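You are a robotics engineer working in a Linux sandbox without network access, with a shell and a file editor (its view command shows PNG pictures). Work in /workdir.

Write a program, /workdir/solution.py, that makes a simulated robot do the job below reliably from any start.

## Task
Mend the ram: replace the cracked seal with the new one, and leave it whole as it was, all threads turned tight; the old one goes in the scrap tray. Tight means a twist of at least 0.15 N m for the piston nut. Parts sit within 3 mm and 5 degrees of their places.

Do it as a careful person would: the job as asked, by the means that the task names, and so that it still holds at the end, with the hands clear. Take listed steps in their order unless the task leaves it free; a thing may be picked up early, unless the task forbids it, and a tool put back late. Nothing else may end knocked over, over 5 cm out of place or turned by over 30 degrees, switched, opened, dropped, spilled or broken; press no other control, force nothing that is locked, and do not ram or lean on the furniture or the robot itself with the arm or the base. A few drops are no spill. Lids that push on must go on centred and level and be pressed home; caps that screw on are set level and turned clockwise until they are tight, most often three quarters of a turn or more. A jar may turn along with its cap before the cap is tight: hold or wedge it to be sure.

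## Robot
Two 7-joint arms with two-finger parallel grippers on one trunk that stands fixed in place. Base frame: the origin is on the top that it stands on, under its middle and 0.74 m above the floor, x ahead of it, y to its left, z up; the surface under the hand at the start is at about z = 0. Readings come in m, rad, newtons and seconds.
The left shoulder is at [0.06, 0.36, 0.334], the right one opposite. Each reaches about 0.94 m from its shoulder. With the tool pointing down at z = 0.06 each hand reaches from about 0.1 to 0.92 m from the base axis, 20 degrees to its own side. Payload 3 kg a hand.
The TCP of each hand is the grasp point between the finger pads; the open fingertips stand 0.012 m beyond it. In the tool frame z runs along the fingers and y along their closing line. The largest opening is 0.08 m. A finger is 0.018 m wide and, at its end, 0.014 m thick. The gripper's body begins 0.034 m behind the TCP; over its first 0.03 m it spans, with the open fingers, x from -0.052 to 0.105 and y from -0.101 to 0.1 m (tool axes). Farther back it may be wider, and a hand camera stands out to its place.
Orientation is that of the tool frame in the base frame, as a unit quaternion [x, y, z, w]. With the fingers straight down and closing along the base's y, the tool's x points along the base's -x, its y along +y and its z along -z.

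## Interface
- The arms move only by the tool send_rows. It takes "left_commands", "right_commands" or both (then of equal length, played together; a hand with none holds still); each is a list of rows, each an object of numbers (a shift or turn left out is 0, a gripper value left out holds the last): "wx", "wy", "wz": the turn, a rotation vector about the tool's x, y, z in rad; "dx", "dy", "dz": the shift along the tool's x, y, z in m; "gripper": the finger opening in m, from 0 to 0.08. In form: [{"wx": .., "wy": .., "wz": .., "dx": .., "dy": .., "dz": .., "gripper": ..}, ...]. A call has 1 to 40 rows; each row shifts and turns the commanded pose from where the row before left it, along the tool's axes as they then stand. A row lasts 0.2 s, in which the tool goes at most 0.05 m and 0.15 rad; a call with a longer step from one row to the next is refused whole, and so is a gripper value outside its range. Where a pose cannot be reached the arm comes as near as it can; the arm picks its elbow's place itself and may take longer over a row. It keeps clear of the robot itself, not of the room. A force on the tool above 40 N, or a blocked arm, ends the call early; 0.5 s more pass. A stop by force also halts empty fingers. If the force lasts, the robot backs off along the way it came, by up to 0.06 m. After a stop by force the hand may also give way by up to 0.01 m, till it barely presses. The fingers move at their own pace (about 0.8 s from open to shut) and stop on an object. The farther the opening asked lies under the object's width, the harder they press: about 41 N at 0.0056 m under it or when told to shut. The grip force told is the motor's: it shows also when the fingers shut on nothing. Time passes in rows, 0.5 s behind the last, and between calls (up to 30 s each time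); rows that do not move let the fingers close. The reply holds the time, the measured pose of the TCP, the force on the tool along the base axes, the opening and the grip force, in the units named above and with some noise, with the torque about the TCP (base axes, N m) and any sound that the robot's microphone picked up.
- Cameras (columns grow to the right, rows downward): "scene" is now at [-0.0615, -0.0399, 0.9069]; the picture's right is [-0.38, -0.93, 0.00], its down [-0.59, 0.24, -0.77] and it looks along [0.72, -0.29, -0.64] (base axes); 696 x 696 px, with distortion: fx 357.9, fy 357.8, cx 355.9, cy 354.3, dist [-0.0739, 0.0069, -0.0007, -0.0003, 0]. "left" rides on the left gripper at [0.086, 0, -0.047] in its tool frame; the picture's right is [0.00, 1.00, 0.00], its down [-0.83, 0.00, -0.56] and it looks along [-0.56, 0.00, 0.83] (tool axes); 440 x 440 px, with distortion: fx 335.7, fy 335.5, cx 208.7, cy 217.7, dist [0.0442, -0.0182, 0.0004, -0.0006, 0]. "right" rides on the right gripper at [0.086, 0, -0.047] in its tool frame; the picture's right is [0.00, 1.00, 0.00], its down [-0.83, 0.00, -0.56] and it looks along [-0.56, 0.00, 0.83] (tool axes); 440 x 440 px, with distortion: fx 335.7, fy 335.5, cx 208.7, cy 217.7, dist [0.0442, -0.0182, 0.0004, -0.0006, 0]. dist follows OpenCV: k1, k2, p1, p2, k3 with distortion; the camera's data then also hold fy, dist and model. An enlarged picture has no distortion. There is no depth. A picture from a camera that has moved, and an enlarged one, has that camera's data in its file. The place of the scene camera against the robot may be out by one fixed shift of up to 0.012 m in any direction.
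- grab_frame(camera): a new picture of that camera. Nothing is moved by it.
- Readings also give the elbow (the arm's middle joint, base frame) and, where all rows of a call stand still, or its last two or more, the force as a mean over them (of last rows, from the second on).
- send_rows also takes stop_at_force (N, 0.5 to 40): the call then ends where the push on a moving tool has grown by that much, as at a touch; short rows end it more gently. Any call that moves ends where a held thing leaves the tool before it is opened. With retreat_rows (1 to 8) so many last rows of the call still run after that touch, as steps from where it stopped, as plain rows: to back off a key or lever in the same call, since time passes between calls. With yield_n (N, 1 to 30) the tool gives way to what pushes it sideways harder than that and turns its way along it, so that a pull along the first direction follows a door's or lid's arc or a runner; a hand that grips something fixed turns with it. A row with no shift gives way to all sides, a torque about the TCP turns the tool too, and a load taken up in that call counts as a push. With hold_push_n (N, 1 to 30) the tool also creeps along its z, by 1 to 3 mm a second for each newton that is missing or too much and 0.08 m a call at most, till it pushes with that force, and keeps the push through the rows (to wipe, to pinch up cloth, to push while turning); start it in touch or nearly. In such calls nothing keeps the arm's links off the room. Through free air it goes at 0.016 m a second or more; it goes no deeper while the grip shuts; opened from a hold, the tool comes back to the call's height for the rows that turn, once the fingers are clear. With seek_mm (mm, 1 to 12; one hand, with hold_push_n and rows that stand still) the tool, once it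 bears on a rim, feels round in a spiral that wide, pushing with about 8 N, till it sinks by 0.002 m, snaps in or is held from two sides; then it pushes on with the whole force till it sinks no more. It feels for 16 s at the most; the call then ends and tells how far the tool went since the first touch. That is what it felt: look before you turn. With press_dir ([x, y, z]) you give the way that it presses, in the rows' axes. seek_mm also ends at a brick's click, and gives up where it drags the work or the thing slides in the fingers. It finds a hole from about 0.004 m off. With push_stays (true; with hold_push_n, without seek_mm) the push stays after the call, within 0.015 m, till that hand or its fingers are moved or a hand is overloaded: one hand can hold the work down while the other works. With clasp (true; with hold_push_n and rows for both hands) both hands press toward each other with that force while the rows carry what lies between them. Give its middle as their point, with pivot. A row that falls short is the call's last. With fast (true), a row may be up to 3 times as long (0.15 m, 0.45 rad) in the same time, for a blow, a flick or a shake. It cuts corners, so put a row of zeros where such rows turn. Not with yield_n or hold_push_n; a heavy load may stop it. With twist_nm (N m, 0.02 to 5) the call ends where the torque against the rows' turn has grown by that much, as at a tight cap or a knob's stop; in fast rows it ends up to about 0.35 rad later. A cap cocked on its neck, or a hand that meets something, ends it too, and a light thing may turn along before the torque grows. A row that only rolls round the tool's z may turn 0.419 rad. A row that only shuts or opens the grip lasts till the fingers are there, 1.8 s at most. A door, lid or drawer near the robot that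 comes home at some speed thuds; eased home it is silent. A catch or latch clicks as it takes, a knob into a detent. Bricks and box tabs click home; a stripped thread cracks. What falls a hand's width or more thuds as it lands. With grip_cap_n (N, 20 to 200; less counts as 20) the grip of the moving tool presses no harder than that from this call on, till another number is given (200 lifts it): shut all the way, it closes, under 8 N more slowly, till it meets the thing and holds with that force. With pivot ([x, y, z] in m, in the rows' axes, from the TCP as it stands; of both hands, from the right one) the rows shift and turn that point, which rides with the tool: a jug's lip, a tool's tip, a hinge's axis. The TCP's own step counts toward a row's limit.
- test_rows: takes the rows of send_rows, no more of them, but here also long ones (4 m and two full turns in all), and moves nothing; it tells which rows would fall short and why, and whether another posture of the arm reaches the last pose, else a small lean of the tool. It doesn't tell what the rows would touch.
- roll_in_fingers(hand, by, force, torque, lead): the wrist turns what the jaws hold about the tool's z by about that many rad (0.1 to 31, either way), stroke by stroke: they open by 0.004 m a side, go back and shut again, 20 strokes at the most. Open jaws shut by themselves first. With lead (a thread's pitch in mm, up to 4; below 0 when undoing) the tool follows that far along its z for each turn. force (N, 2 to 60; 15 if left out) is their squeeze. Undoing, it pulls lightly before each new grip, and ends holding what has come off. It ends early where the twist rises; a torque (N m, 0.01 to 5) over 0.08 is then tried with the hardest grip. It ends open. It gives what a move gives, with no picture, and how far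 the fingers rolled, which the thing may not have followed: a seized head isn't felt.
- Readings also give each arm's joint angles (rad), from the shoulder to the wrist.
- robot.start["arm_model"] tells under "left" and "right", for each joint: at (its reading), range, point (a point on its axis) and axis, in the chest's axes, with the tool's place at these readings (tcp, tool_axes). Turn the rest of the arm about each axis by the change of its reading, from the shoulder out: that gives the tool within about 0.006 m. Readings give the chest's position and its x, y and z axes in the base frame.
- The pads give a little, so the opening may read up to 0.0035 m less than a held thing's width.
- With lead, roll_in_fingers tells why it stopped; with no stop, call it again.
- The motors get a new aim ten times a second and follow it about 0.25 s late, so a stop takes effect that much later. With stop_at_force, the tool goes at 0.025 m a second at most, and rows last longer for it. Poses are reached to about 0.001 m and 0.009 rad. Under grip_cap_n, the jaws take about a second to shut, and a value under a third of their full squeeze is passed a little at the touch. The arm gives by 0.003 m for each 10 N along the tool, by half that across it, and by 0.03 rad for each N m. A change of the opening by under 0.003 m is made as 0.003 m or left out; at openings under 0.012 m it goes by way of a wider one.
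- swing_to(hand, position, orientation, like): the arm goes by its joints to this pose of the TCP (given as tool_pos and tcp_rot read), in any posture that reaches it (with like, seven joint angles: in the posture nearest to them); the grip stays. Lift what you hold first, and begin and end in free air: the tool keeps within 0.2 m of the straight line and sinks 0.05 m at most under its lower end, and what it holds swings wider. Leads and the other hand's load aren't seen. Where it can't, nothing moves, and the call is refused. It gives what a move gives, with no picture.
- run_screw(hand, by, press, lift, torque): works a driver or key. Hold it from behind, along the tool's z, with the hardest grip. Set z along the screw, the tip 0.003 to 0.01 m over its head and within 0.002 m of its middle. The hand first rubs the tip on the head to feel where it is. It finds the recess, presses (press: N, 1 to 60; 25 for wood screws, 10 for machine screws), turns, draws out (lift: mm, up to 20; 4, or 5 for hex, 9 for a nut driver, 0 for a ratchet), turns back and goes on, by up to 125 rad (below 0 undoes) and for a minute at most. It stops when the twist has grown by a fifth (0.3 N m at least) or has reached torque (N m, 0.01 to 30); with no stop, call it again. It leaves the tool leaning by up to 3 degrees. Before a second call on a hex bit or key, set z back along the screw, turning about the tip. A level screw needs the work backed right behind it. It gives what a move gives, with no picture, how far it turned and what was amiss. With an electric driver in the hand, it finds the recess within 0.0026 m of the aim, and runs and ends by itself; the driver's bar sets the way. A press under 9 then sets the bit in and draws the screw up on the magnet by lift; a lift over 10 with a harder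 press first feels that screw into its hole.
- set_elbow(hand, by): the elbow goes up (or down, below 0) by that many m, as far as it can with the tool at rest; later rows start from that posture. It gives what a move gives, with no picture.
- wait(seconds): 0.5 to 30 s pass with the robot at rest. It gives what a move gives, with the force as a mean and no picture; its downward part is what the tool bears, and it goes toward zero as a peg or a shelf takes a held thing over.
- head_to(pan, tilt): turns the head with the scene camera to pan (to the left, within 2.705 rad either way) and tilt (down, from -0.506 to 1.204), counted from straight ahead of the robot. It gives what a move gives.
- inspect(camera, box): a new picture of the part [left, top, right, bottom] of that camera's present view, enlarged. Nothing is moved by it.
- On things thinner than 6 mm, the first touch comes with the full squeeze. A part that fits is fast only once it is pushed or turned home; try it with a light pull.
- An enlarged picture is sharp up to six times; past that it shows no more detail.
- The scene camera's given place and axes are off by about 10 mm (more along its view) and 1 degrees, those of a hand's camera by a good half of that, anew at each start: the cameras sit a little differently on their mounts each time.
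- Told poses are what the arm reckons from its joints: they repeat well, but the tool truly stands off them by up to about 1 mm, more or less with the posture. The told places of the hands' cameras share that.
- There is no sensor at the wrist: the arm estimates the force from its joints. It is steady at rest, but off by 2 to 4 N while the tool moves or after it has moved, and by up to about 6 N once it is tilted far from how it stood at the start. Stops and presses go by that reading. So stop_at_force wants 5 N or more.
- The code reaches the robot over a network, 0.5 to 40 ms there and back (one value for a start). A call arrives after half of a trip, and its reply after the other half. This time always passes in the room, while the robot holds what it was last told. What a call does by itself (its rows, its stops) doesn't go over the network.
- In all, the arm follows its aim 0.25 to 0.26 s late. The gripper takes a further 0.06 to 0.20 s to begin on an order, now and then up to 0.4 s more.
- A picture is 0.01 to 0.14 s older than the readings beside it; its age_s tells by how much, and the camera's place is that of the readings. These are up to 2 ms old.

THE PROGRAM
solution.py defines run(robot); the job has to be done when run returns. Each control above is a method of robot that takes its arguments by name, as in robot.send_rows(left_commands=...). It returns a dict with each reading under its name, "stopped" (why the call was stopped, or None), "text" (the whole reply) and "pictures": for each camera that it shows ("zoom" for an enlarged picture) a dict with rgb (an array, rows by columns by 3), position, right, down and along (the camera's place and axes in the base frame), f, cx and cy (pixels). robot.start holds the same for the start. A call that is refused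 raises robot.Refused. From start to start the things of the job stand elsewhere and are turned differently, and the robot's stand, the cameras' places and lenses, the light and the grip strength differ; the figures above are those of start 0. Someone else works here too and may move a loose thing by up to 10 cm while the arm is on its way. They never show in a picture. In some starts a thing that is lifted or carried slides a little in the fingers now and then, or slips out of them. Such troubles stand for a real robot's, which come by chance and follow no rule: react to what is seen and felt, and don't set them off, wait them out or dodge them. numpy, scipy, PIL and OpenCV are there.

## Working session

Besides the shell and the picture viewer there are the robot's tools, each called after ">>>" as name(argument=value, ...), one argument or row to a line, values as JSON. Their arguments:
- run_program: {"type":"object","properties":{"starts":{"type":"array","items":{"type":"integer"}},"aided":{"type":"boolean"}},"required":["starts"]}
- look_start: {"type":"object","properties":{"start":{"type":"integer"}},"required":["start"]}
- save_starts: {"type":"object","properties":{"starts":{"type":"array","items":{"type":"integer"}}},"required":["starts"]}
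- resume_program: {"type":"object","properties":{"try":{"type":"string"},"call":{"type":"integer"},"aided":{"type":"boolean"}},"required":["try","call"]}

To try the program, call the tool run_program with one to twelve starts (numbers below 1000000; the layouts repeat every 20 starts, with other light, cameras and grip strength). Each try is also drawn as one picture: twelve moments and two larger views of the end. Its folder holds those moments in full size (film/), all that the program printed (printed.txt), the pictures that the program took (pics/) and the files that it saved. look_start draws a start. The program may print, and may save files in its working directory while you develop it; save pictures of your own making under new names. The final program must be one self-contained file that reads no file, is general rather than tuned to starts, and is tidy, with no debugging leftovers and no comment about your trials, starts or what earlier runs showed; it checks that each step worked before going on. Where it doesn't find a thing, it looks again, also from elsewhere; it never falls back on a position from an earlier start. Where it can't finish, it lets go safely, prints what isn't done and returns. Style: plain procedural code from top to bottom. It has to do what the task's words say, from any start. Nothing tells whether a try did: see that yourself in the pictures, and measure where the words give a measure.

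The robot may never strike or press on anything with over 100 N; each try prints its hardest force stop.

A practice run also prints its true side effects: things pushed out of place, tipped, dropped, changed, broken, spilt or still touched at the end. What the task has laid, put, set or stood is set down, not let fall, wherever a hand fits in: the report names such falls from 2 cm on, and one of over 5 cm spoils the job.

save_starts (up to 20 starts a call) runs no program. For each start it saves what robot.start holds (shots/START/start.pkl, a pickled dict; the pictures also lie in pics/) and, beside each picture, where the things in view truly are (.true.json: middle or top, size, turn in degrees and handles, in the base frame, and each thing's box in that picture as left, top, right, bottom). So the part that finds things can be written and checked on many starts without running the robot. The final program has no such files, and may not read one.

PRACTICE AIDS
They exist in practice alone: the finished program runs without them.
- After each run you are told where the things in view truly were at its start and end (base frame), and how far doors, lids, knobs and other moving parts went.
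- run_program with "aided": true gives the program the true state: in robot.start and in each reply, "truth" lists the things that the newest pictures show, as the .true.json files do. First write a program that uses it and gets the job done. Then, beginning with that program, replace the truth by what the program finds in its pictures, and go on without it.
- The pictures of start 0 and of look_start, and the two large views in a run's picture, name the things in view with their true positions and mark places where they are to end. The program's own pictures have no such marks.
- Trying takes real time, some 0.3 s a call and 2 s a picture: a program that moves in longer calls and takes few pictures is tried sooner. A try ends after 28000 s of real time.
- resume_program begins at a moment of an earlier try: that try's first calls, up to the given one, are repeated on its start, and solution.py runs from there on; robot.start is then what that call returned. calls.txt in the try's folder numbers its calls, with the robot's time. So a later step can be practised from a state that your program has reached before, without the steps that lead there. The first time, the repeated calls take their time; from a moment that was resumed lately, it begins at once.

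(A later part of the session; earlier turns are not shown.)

View /workdir/v/a.png

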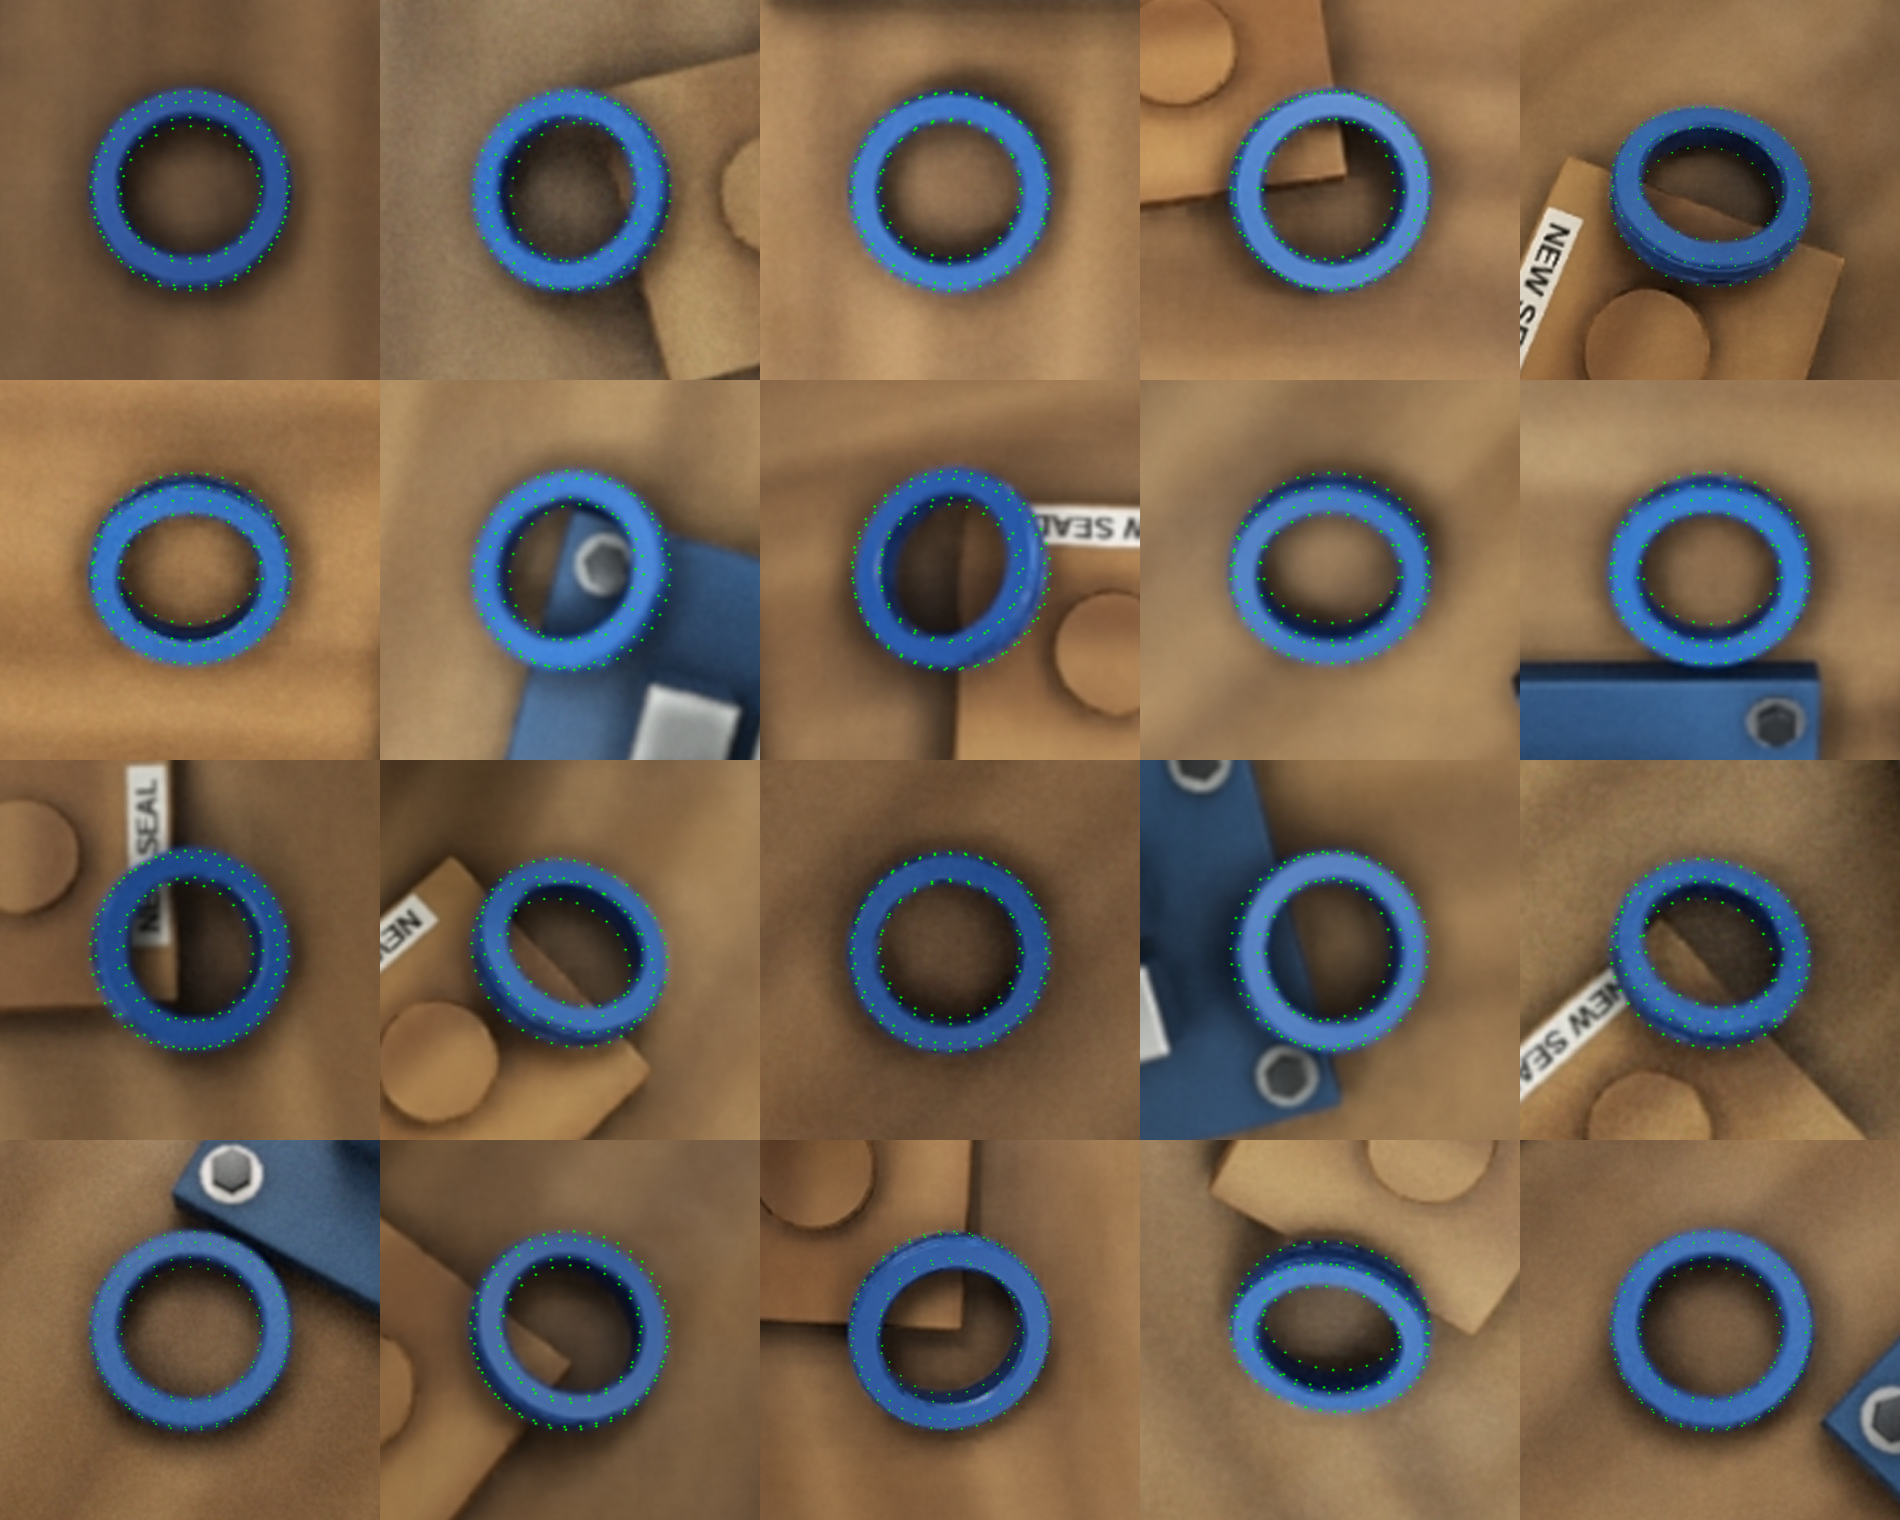

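```bash
cd /workdir && ls dev dev/src runs && wc -l dev/src/*.py && cat dev/src/10_head.py dev/src/20_arm.py
```

```text
dev:
ba.py
ba_data.pkl
ba_mounts.pkl
cal0.pkl
cal1.pkl
cal10.pkl
cal11.pkl
cal12.pkl
cal13.pkl
cal14.pkl
cal15.pkl
cal16.pkl
cal17.pkl
cal18.pkl
cal19.pkl
cal2.pkl
cal3.pkl
cal4.pkl
cal5.pkl
cal6.pkl
cal7.pkl
cal8.pkl
cal9.pkl
e1.py
e2.py
e3.py
e4.py
e5.py
e6.py
e7.py
e8.py
hooks.py
kin.py
lib0.py
lib1.py
mk.sh
off.py
seal0.pkl
seal1.pkl
seal10.pkl
seal11.pkl
seal12.pkl
seal13.pkl
seal14.pkl
seal15.pkl
seal16.pkl
seal17.pkl
seal18.pkl
seal19.pkl
seal2.pkl
seal3.pkl
seal4.pkl
seal5.pkl
seal6.pkl
seal7.pkl
seal8.pkl
seal9.pkl
sl.sh
src
t1.py
t10.py
t11.py
t2.py
t3.py
t4.py
t5.py
t6.py
t7.py
t8.py
t9.py
vis0.py

dev/src:
10_head.py
20_arm.py
30_move.py
40_see.py
50_find.py

runs:
002_start1
003_start18
004_start0
005_start0
006_start0
007_start0
008_start2
009_start0
010_start0
011_start0
012_start0
013_start0
014_start0
014_start4
014_start7
015_start1
015_start10
015_start11
015_start2
015_start3
015_start5
015_start6
015_start8
015_start9
016_start12
016_start13
016_start14
016_start15
016_start16
016_start17
016_start18
016_start19
  230 dev/src/10_head.py
  134 dev/src/20_arm.py
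  193 dev/src/30_move.py
  254 dev/src/40_see.py
  181 dev/src/50_find.py
  992 total
"""Mend the ram: strip the piston, swap its cracked seal for the new one and build it up again.

The scene camera gives the lie of the bench, the hand cameras (calibrated on the ram) the exact
places. Every move is checked against a model of the arms and of what stands on the bench.
Lengths are in metres, angles in radians; a pose is a pair (position, axes as columns).
"""
import itertools

import cv2
import numpy as np
from scipy.spatial.transform import Rotation

UP = np.array([0.0, 0.0, 1.0])
LEVEL = np.eye(3)
ORIGIN = (np.zeros(3), LEVEL)
OTHER = {'right': 'left', 'left': 'right'}

# The parts: height of the underside when in place, own height, outer and bore radius, how far
# above the underside the fingers end, and the colour.
PARTS = {
    'piston nut': dict(seat=0.1505, height=0.014, outer=0.0125, bore=0.0063, bite=0.003, colour='steel'),
    'thick washer': dict(seat=0.1455, height=0.005, outer=0.016, bore=0.0075, bite=0.0008, colour='steel'),
    'cushion sleeve': dict(seat=0.1255, height=0.020, outer=0.013, bore=0.0075, bite=0.004, colour='brown'),
    'buffer ring': dict(seat=0.1165, height=0.009, outer=0.019, bore=0.0075, bite=0.002, colour='red'),
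    'piston plate': dict(seat=0.1065, height=0.010, outer=0.0245, bore=0.0075, bite=0.002, colour='steel'),
    'guide ring': dict(seat=0.098, height=0.008, outer=0.025, bore=0.0186, bite=0.002, colour='dark'),
    'backing ring': dict(seat=0.092, height=0.006, outer=0.0255, bore=0.0186, bite=0.0017, colour='white'),
    'cracked seal': dict(seat=0.082, height=0.010, outer=0.0255, bore=0.0186, bite=0.0025, colour='brown'),
    'new seal': dict(seat=0.082, height=0.010, outer=0.0257, bore=0.0186, bite=0.002, colour='blue'),
}
NUT, OLD_SEAL, NEW_SEAL = 'piston nut', 'cracked seal', 'new seal'
RINGS = ['thick washer', 'cushion sleeve', 'buffer ring', 'piston plate', 'guide ring', 'backing ring']
ROD_TOP, HUB_TOP, HUB_RADIUS = 0.169, 0.1065, 0.018
NUT_FLATS, PITCH = 0.019, 0.00175
BOLTS = list(itertools.product((-0.063, 0.063), (-0.043, 0.043)))
SHEET_LEAN, SHEET_HEIGHT = np.radians(26), 0.297

# Leaning this far, the palm passes the rod and the hand still stays off the bench.
LEAN = np.radians(48)
REST = np.array([0.0, -0.6, -1.2, 2.0, -0.5, 1.5, 0.3])

# The right arm, stretched upright, as balls (link, x, y, z from the shoulder, radius).
# The left arm is its mirror image.
ARM_BALLS = np.array([
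    (0, -0.02, 0, -0.27, 0.1), (0, 0, 0, -0.19, 0.07), (1, 0, 0, -0.11, 0.065), (1, 0, -0.07, 0, 0.06),
    (2, 0, 0.07, 0, 0.06), (2, 0, 0, 0.12, 0.065), (3, 0, 0, 0.22, 0.06), (3, 0.08, 0.055, 0.316, 0.058),
    (4, 0.08, -0.055, 0.316, 0.058), (4, 0, 0, 0.41, 0.06), (5, 0, 0.01, 0.48, 0.06), (5, 0, 0.07, 0.55, 0.04),
    (5, 0, 0.085, 0.62, 0.04), (5, 0, 0.075, 0.7, 0.055), (6, 0, 0, 0.7, 0.055), (6, -0.088, 0, 0.665, 0.05),
    (6, -0.088, 0, 0.72, 0.05), (7, -0.088, 0, 0.78, 0.048), (7, -0.088, 0, 0.845, 0.045),
    (7, -0.088, 0.07, 0.835, 0.045), (7, -0.088, -0.07, 0.835, 0.045), (7, 0.002, 0, 0.848, 0.025),
    (7, -0.088, 0.04, 0.9, 0.022), (7, -0.088, -0.04, 0.9, 0.022)])
BALL_LINK = ARM_BALLS[:, 0].astype(int)
BALL_RADIUS = ARM_BALLS[:, 4]
ROOMY = 0.03   # more room than this is no better
EDGE = 0.06    # change of log colour per pixel that makes an edge

STATE = {}     # the robot, its last readings, and how the job stands
ARMS = {}      # for each hand: the arm's model, what it holds, where it finds the ram
MOUNT = {}     # for each camera: its shift and turn on its mount
WOOD = {}      # for each camera: the colour of the bench
FIXED = {}     # poses of the ram, the leaflet, the tray, the block and the tube
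LYING = {}     # poses of the loose parts on the bench


class Unfinished(Exception):
    """The job cannot be carried on."""


# ---------------------------------------------------------------- geometry

def turned(vector):
    return Rotation.from_rotvec(vector).as_matrix()


def turn_of(matrix):
    return Rotation.from_matrix(matrix).as_rotvec()


def unit(vector):
    return vector / np.maximum(np.linalg.norm(vector, axis=-1, keepdims=True), 1e-12)


def wrapped(angle, period=2 * np.pi):
    return (angle + period / 2) % period - period / 2


def heading(angle):
    return np.stack([np.cos(angle), np.sin(angle), 0 * angle], -1)


def bearing(vector):
    return np.arctan2(vector[..., 1], vector[..., 0])


def circle_of(count):
    return np.arange(count) * 2 * np.pi / count


def pointing(azimuth, lean):
    """Tool axes with the fingers leaning from straight down toward an azimuth, camera in front."""
    ahead = heading(azimuth)
    x = ahead * np.cos(lean) + UP * np.sin(lean)
    z = ahead * np.sin(lean) - UP * np.cos(lean)
    return np.stack([x, np.cross(z, x), z], -1)


def facing(axis):
    """Axes whose z is the given one, turned as little as can be from level."""
    across = np.cross(UP, axis)
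    size = np.linalg.norm(across, axis=-1, keepdims=True)
    return turned(unit(across + [1e-9, 0, 0]) * np.arctan2(size, axis[..., 2:]))


def tilt_of(axes):
    return float(np.arccos(min(1.0, abs(axes[2, 2]))))


def solid(pose, low, high, margin, radius=0.0, wall=None):
    """A box in a pose's axes; a radius rounds it outward in x and y, a wall makes it hollow."""
    low, high = np.array(low, float), np.array(high, float)
    return dict(middle=pose[0] + pose[1] @ (low + high) / 2, axes=pose[1], half=(high - low) / 2,
                margin=margin, radius=radius, wall=wall)


def round_solid(pose, low, high, radius, margin, wall=None):
    return solid(pose, (0, 0, low), (0, 0, high), margin, radius, wall)


def distance(points, thing):
    """Signed distance of points from a solid."""
    x, y, z = np.moveaxis(np.abs((points - thing['middle']) @ thing['axes']) - thing['half'], -1, 0)
    flat = np.hypot(np.maximum(x, 0), np.maximum(y, 0)) + np.minimum(np.maximum(x, y), 0) - thing['radius']
    if thing['wall']:
        flat = np.maximum(flat, -flat - thing['wall'])
    return np.hypot(np.maximum(flat, 0), np.maximum(z, 0)) + np.minimum(np.maximum(flat, z), 0)


def room_for(points, radii, solids):
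    """For each set of balls, the least room to the solids beyond their margins."""
    room = np.full(len(points), ROOMY)
    if not len(points):
        return room
    middle = points.mean(1)
    reach = (np.linalg.norm(points - middle[:, None], axis=2) + radii).max()
    for thing in solids:
        near = distance(middle, thing) < reach + ROOMY + thing['margin']
        if near.any():
            room[near] = np.minimum(room[near], (distance(points[near], thing) - radii).min(1) - thing['margin'])
    return room


def skin_of(boxes, spacing):
    """Points on the faces of boxes."""
    points = []
    for box in boxes:
        grid = np.array(list(itertools.product(*[np.linspace(-1, 1, int(2 * half / spacing) + 2) for half in box['half']])))
        points.append(box['middle'] + (grid[(np.abs(grid) == 1).any(1)] * box['half']) @ box['axes'].T)
    return np.vstack(points)


def hand_boxes(pose):
    """The gripper's body with its camera, for a pose of the tool."""
    camera = (pose[0] + pose[1] @ (0.086, 0, -0.047), pose[1] @ turned((0, -0.594, 0)))
    boxes = [((-0.02, -0.102, -0.06), (0.02, 0.102, -0.034)), ((-0.03, -0.102, -0.1), (0.03, 0.102, -0.06)),
             ((-0.052, -0.016, -0.08), (-0.03, 0.016, -0.0455)), ((0.03, -0.006, -0.1), (0.085, 0.006, -0.066)),
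             ((-0.042, -0.042, -0.155), (0.042, 0.042, -0.1)), ((-0.022, -0.09, -0.135), (0.022, 0.09, -0.1))]
    return [solid(pose, low, high, 0.0) for low, high in boxes] + [solid(camera, (-0.013, -0.013, -0.025), (0.013, 0.013, 0.001), 0.0)]


def finger_boxes(pose, opening):
    boxes = []
    for side, (width, thickness, back, front) in itertools.product(
            (1, -1), ((0.009, 0.014, -0.009, 0.012), (0.01, 0.02, -0.02, -0.009), (0.0105, 0.027, -0.036, -0.02))):
        near, far = sorted((side * opening / 2, side * (opening / 2 + thickness)))
        boxes.append(solid(pose, (-width, near, back), (width, far, front), 0.0))
    return boxes


HAND_SKIN = skin_of(hand_boxes(ORIGIN), 0.013)


# ---------------------------------------------------------------- what stands on the bench

def part_solids(name, pose, margin=0.002):
    """A part's pose is that of its middle."""
    top, outer, bore = PARTS[name]['height'] / 2, PARTS[name]['outer'], PARTS[name]['bore']
    steps = [(top, NUT_FLATS / 2), (0.002 - top, outer)] if name == NUT else [(top, outer)]
    return [round_solid(pose, -top, height, radius, margin, radius - bore) for height, radius in steps]


def seated(name, ram):
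    return ram[0] + UP * (PARTS[name]['seat'] + PARTS[name]['height'] / 2), ram[1]


def stack_solids(ram):
    """The rod with all that is on it."""
    return ([round_solid(ram, 0.03, ROD_TOP, 0.005, 0.006), round_solid(ram, 0.06, 0.082, 0.025, 0.004),
             round_solid(ram, 0.06, HUB_TOP, HUB_RADIUS, 0.004)]
            + [thing for name in STATE['on rod'] for thing in part_solids(name, seated(name, ram), 0.004)])


def sheet_of(leaflet):
    return leaflet[0], leaflet[1] @ turned((-SHEET_LEAN, 0, 0))


def solids_of(name, pose):
    """What stands fast on the bench, as solids."""
    if name == 'ram':
        return ([solid(pose, (-0.075, -0.055, 0), (0.075, 0.055, 0.012), 0.002),
                 solid(pose, (-0.04, -0.026, 0), (0.04, 0.026, 0.038), 0.003),
                 solid(pose, (-0.033, -0.033, 0), (0.033, 0.033, 0.031), 0.002)]
                + [round_solid((pose[0] + pose[1] @ (*bolt, 0), LEVEL), 0, 0.02, 0.006, 0.002) for bolt in BOLTS])
    if name == 'leaflet':
        return [solid(sheet_of(pose), (-0.21, 0, 0), (0.21, 0.06, SHEET_HEIGHT), 0.012),
                solid(pose, (-0.21, 0.13, 0), (0.21, 0.195, 0.2), 0.012)]
    if name == 'tray':
        return [solid(pose, (-0.07, -0.055, 0), (0.07, 0.055, 0.032), 0.004, wall=0.003)]
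    if name == 'block':
        return [solid(pose, (-0.04, -0.04, 0), (0.04, 0.04, 0.01), 0.0015), round_solid(pose, 0, 0.016, 0.015, 0.0015)]
    return [solid(pose, (-0.125, -0.04, 0), (0.125, 0.04, 0.09), 0.015)]


def bench_solids(without=()):
    """All that a hand has to keep clear of, the head's mast included, but for the things named."""
    solids = [round_solid(ORIGIN, 0, 0.12, 0.055, 0.012), round_solid((np.array([-0.025, 0, 0]), LEVEL), 0, 0.55, 0.04, 0.015)]
    for name, pose in FIXED.items():
        solids += solids_of(name, pose) * (name not in without)
    if 'ram' in FIXED and 'stack' not in without:
        solids += stack_solids(FIXED['ram'])
    return solids + [thing for name, pose in LYING.items() if name not in without for thing in part_solids(name, pose)]

# ---------------------------------------------------------------- the arms

def load_arm(hand, start):
    model, chest = start['arm_model'][hand], np.array(start['chest position'])
    low, high = np.array(model['range']).T
    arm = ARMS[hand] = dict(
        at=np.array(model['at']), low=low, high=high, point=np.array(model['point']) + chest,
        axis=unit(np.array(model['axis'])), tcp=np.array(model['tcp']) + chest,
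        tool=turned(turn_of(np.array(model['tool_axes']).T)), ram=None, holds=None)
    arm['shoulder'] = arm['point'][0]
    turns, shifts = links(hand, np.zeros((1, 7)))
    upright = arm['shoulder'] + ARM_BALLS[:, 1:4] * (1, 1 if hand == 'right' else -1, 1)
    arm['balls'] = np.einsum('kji,kj->ki', turns[0, BALL_LINK], upright - shifts[0, BALL_LINK])


def links(hand, joints):
    """How each link is turned and shifted from where the arm's model has it."""
    arm = ARMS[hand]
    own = turned(((joints - arm['at'])[..., None] * arm['axis']).reshape(-1, 3)).reshape(-1, 7, 3, 3)
    slide = arm['point'] - np.einsum('nkij,kj->nki', own, arm['point'])
    turns, shifts = np.tile(LEVEL, (len(joints), 8, 1, 1)), np.zeros((len(joints), 8, 3))
    for k in range(7):
        shifts[:, k + 1] = shifts[:, k] + (turns[:, k] @ slide[:, k, :, None])[..., 0]
        turns[:, k + 1] = turns[:, k] @ own[:, k]
    return turns, shifts


def tool_at(hand, joints):
    turns, shifts = links(hand, np.atleast_2d(joints))
    return turns[:, 7] @ ARMS[hand]['tcp'] + shifts[:, 7], turns[:, 7] @ ARMS[hand]['tool']


def balls_at(hand, joints):
    turns, shifts = links(hand, np.atleast_2d(joints))
    return np.einsum('nkij,kj->nki', turns[:, BALL_LINK], ARMS[hand]['balls']) + shifts[:, BALL_LINK]


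def strain(hand, joints):
    """How awkward postures are (near the joints' ends, twisted, or with a straight wrist), and its slope."""
    arm = ARMS[hand]
    above, below = np.exp((arm['low'] - joints) / 0.15), np.exp((joints - arm['high']) / 0.15)
    cost, slope = 3 * (above + below).sum(1), 20 * (below - above)
    straight = np.exp(-(joints[:, 5] / 0.25) ** 2)
    slope[:, 2] += 0.6 * joints[:, 2]
    slope[:, 5] -= 32 * joints[:, 5] * straight
    return cost + 0.3 * joints[:, 2] ** 2 + straight, slope


def solve_joints(hand, places, axes, joints, steps, ease=0.15):
    """Joint angles for tool poses, from given ones on, and whether they get there."""
    arm = ARMS[hand]
    joints = np.array(joints, float)
    for step in range(steps + 1):
        turns, shifts = links(hand, joints)
        tcp = turns[:, 7] @ arm['tcp'] + shifts[:, 7]
        miss = np.hstack([places - tcp, 0.3 * turn_of(axes @ (turns[:, 7] @ arm['tool']).transpose(0, 2, 1))])
        if step == steps:
            return joints, np.linalg.norm(miss, axis=1) < 0.002
        about = np.einsum('nkij,kj->nki', turns[:, :7], arm['axis'])
        through = np.einsum('nkij,kj->nki', turns[:, :7], arm['point']) + shifts[:, :7]
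        effect = np.concatenate([np.cross(about, tcp[:, None] - through), 0.3 * about], 2)
        relief = -ease * np.clip(strain(hand, joints)[1], -1, 1) * (step < 0.7 * steps)
        rest = miss - np.einsum('nki,nk->ni', effect, relief)
        change = relief + (effect @ np.linalg.solve(effect.transpose(0, 2, 1) @ effect + 2e-4 * np.eye(6), rest[..., None]))[..., 0]
        joints += change * np.minimum(1, 0.5 / np.maximum(np.abs(change).max(1, keepdims=True), 1e-9))
        joints = np.clip(joints, arm['low'] + 0.03, arm['high'] - 0.03)


def first_guesses(hand, places, axes):
    """Three postures for each pose to start from, with the last joint already rolled about right."""
    arm = ARMS[hand]
    swing = bearing(places - 0.2 * axes[:, :, 2] - arm['shoulder']) * arm['axis'][0, 2]
    guesses = []
    for twist, bend in ((0.0, 1.3), (2.0, 0.8), (-2.0, 0.8)):
        joints = np.column_stack([swing, np.tile((0.2, 0, 2.2, twist, bend, 0), (len(places), 1))])
        wanted = tool_at(hand, joints)[1].transpose(0, 2, 1) @ axes
        roll = np.arctan2(wanted[:, 1, 0] - wanted[:, 0, 1], wanted[:, 0, 0] + wanted[:, 1, 1]) * roll_sense(hand)
        middle = (arm['low'][6] + arm['high'][6]) / 2
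        joints[:, 6] = middle + wrapped(roll - middle)
        guesses.append(joints)
    return guesses


def roll_sense(hand):
    return np.sign(ARMS[hand]['axis'][6] @ ARMS[hand]['tool'][:, 2])


def hand_room(places, axes, opening, solids, load=()):
    """Room round the hand and its load; none if it would go into the bench."""
    skin = np.vstack([HAND_SKIN, skin_of(finger_boxes(ORIGIN, opening), 0.007), *load])
    rooms = []
    for first in range(0, len(places), 500):
        points = places[first:first + 500, None] + skin @ axes[first:first + 500].transpose(0, 2, 1)
        above = (points[:, :len(HAND_SKIN), 2].min(1) > 0.003) & (points[:, :, 2].min(1) > -0.002)
        rooms.append(np.where(above, room_for(points, 0.0, solids), -1))
    return np.concatenate(rooms)


def gaps(balls, these, others, those):
    apart = np.linalg.norm(balls[:, these, None] - others[:, None, those], axis=3)
    return (apart - BALL_RADIUS[these, None] - BALL_RADIUS[those]).min((1, 2))


def arm_room(hand, joints, solids, other):
    """Room round the arm: to the bench and its things, to itself, and to the other arm's posture."""
    balls, others = balls_at(hand, joints), balls_at(OTHER[hand], other)
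    arm = (BALL_LINK > 2) & (BALL_LINK < 7)
    return np.min([room_for(balls[:, arm], BALL_RADIUS[arm] + 0.008, solids),
                   (balls[:, arm, 2] - BALL_RADIUS[arm]).min(1) - 0.01,
                   gaps(balls, BALL_LINK >= 6, balls, BALL_LINK <= 3) - 0.012,
                   gaps(balls, BALL_LINK < 7, others, BALL_LINK >= 0) - 0.015,
                   gaps(balls, BALL_LINK == 7, others, BALL_LINK < 7) - 0.015], 0)


def tightness(room):
    return np.where(room > 0, 2 * (1 - np.minimum(room, ROOMY) / ROOMY) ** 2, np.inf)


def postures(hand, places, axes, opening, solids, like=None):
    """The easiest posture for each tool pose, and its cost (infinite where there is none)."""
    cost = tightness(hand_room(places, axes, opening, solids))
    best, least = np.zeros((len(places), 7)), np.full(len(places), np.inf)
    free = np.flatnonzero(np.isfinite(cost) & (np.linalg.norm(places - ARMS[hand]['shoulder'], axis=1) < 0.97))
    if not len(free):
        return best, least
    guesses = first_guesses(hand, places[free], axes[free]) if like is None else [np.broadcast_to(like, best.shape)[free]]
    for guess in guesses:
        joints, there = solve_joints(hand, places[free], axes[free], guess, 40 if like is None else 20)
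        total = np.where(there, cost[free] + strain(hand, joints)[0] + tightness(arm_room(hand, joints, solids, REST)), np.inf)
        better = total < least[free]
        best[free[better]], least[free[better]] = joints[better], total[better]
    return best, least
```

```bash
cd /workdir && cat dev/src/30_move.py
```

```text
# ---------------------------------------------------------------- moving

def call(control, **arguments):
    reply = getattr(STATE['robot'], control)(**arguments)
    if 'left_tool_pos' in reply:
        STATE['readings'] = reply
    return reply


def pose_of(hand):
    readings = STATE['readings']
    return np.array(readings[hand + '_tool_pos']), Rotation.from_quat(readings[hand + '_tcp_rot']).as_matrix()


def joints_of(hand):
    return np.array(STATE['readings'][hand + '_joint angles'])


def opening_of(hand):
    return STATE['readings'][hand + '_opening']


def shifted(pose, vector):
    return pose[0] + vector, pose[1]


def line(start, end, step=0.035, long_way=False):
    """Poses from one (left out) to another; the turn about the vertical goes the short or the long way."""
    spin = wrapped(bearing(end[1][:, 1]) - bearing(start[1][:, 1]))
    spin -= 2 * np.pi * np.sign(spin) * long_way
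    rest = turn_of(start[1].T @ turned(-UP * spin) @ end[1])
    count = int(np.ceil(max(np.linalg.norm(end[0] - start[0]) / step, (abs(spin) + np.linalg.norm(rest)) / 0.14, 1e-3)))
    return [(start[0] + (end[0] - start[0]) * share, turned(UP * spin * share) @ start[1] @ turned(rest * share))
            for share in np.arange(1, count + 1) / count]


def rows_through(poses):
    return [dict(zip(('dx', 'dy', 'dz', 'wx', 'wy', 'wz'), map(float, [*(b[0] - a[0]) @ a[1], *turn_of(a[1].T @ b[1])])))
            for a, b in zip(poses, poses[1:])]


def send(hand, rows, **options):
    """Plays rows; tells whether they ran to their end."""
    for first in range(0, len(rows), 40):
        if call('send_rows', **{hand + '_commands': rows[first:first + 40]}, **options)['stopped']:
            return False
    return True


def within_reach(hand, poses):
    """The robot's own word on a path that begins where the hand is."""
    rows = rows_through(poses[:-1:len(poses) // 39 + 1] + poses[-1:])
    return 'fall short' not in call('test_rows', **{hand + '_commands': rows})['text']


def move(hand, goal, step=0.03, **options):
    start = pose_of(hand)
    return send(hand, rows_through([start] + line(start, goal, step)) + [{}], **options)


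def lift(hand, height, step=0.03, **options):
    return move(hand, shifted(pose_of(hand), UP * height), step, **options)


def settle(hand, goal, within=0.0003):
    """Takes out what the arm falls short of a pose."""
    for _ in range(4):
        place, axes = pose_of(hand)
        if np.linalg.norm(goal[0] - place) < within and np.linalg.norm(turn_of(axes.T @ goal[1])) < 0.012:
            break
        move(hand, goal, 0.01)


def open_to(hand, opening):
    send(hand, [{'gripper': float(min(opening, 0.08))}])
    ARMS[hand]['holds'] = None


def load_of(hand):
    """Points round the part that the hand holds, in tool axes."""
    if not ARMS[hand]['holds']:
        return []
    name, (place, axes) = ARMS[hand]['holds']
    rim = PARTS[name]['outer'] * heading(circle_of(16))
    return [place + (rim * size + UP * side * PARTS[name]['height'] / 2) @ axes.T for side in (1, -1) for size in (1, 0.5)]


def surroundings(hand, without=()):
    other = pose_of(OTHER[hand])
    return bench_solids(without) + hand_boxes(other) + finger_boxes(other, opening_of(OTHER[hand]))


def follow(hand, joints, poses, solids, room=0.0):
    """The posture at the end of a path, or None where the arm can't follow it freely."""
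    places, axes = map(np.array, zip(*poses))
    rooms = hand_room(places, axes, opening_of(hand), solids, load_of(hand))
    if rooms.min() < min(room, rooms[0] - 0.001, max(rooms[-1] - 0.001, 0)):
        return None
    track = [joints]
    for k in range(1, len(poses)):
        following, there = solve_joints(hand, places[k:k + 1], axes[k:k + 1], [track[-1]], 4, 0.02)
        if not there[0] or np.abs(following[0] - track[-1]).max() > 0.7:
            return None
        track.append(following[0])
    rooms = arm_room(hand, np.array(track), solids, joints_of(OTHER[hand]))
    return track[-1] if rooms.min() > min(-0.005, rooms[0] - 0.002) else None


def glide(hand, goal, joints):
    """Goes up, across and down to a pose, as low as there is room; tells whether it got there."""
    start, solids = pose_of(hand), surroundings(hand)
    floor = max(start[0][2], goal[0][2])
    for long_way, height in itertools.product((False, True), [0.0, floor] + [z for z in (0.08, 0.13, 0.21, 0.26, 0.33, 0.4) if z > floor]):
        over = [shifted(pose, UP * max(height - pose[0][2], 0)) for pose in (start, goal)]
        path = [start] + line(start, over[0]) + [over[0]] + line(over[0], over[1], long_way=long_way) + [over[1]] + line(over[1], goal)
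        end = follow(hand, joints_of(hand), path, solids, 0.012)
        if end is not None and np.abs(end - joints).max() < 1.5 and within_reach(hand, path):
            return send(hand, rows_through(path)) and np.linalg.norm(pose_of(hand)[0] - goal[0]) < 0.01
    return False


def ways_up(hand, pose, joints):
    """Paths from a pose up into free air, with the posture at their end."""
    outward = heading(bearing(pose[0] - ARMS[hand]['shoulder']))
    solids = surroundings(hand)
    for height, out in itertools.product((0.35, 0.3), (0.0, -0.08, 0.08, -0.16)):
        half = shifted(pose, UP * max(0.0, 0.12 - pose[0][2]))
        top = shifted(pose, UP * max(0.0, height - pose[0][2]) + outward * out)
        path = [pose] + line(pose, half) + line(half, top)
        end = follow(hand, joints, path, solids)
        if end is not None:
            yield path, end


def swing(hand, goal, joints):
    """Goes by the joints to a pose in free air."""
    between = np.linspace(joints_of(hand), joints, 30)
    if hand_room(*tool_at(hand, between), 0.08, bench_solids()).min() < 0:
        return False
    try:
        return not call('swing_to', hand=hand, position=goal[0].tolist(), like=joints.tolist(),
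                        orientation=Rotation.from_matrix(goal[1]).as_quat().tolist())['stopped']
    except STATE['robot'].Refused:
        return False


def rise(hand):
    """Brings the hand up into free air."""
    if pose_of(hand)[0][2] > 0.33:
        return True
    for path, _ in ways_up(hand, pose_of(hand), joints_of(hand)):
        if within_reach(hand, path):
            return send(hand, rows_through(path))
    return False


def ready_posture(hand, turn):
    joints = np.array([turn, -0.3, 0.0, 1.9, 0.0, 1.5, 0.0])
    return tuple(value[0] for value in tool_at(hand, joints)), joints


def travel(hand, goal, joints):
    """Takes the hand to a pose, in about the given posture; tells whether it got there."""
    load = ARMS[hand]['holds']
    if glide(hand, goal, joints):
        return True
    if (load and not still_holds(hand)) or not rise(hand):
        return False
    for path, top in itertools.islice(ways_up(hand, goal, joints), 2):
        if swing(hand, path[-1], top) or (swing(hand, *ready_posture(hand, (top[0] + joints_of(hand)[0]) / 2)) and swing(hand, path[-1], top)):
            return glide(hand, goal, joints)
    return False


def rest(hand):
    """Takes the arm off to its side, out of the work and out of the head's view."""
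    goal = tuple(value[0] for value in tool_at(hand, REST))
    if np.abs(joints_of(hand) - REST).max() < 0.3:
        return
    if not rise(hand):
        lift(hand, 0.33 - pose_of(hand)[0][2], stop_at_force=10)
    if not (swing(hand, goal, REST) or (swing(hand, *ready_posture(hand, 0.0)) and swing(hand, goal, REST))):
        raise Unfinished(f'the {hand} arm finds no way to its side')


def still_holds(hand):
    load = ARMS[hand]['holds']
    if load and STATE['readings'][hand + '_grasp_force'] > 8 and opening_of(hand) > 1.2 * PARTS[load[0]]['outer']:
        return True
    ARMS[hand]['holds'] = None
    return False
```

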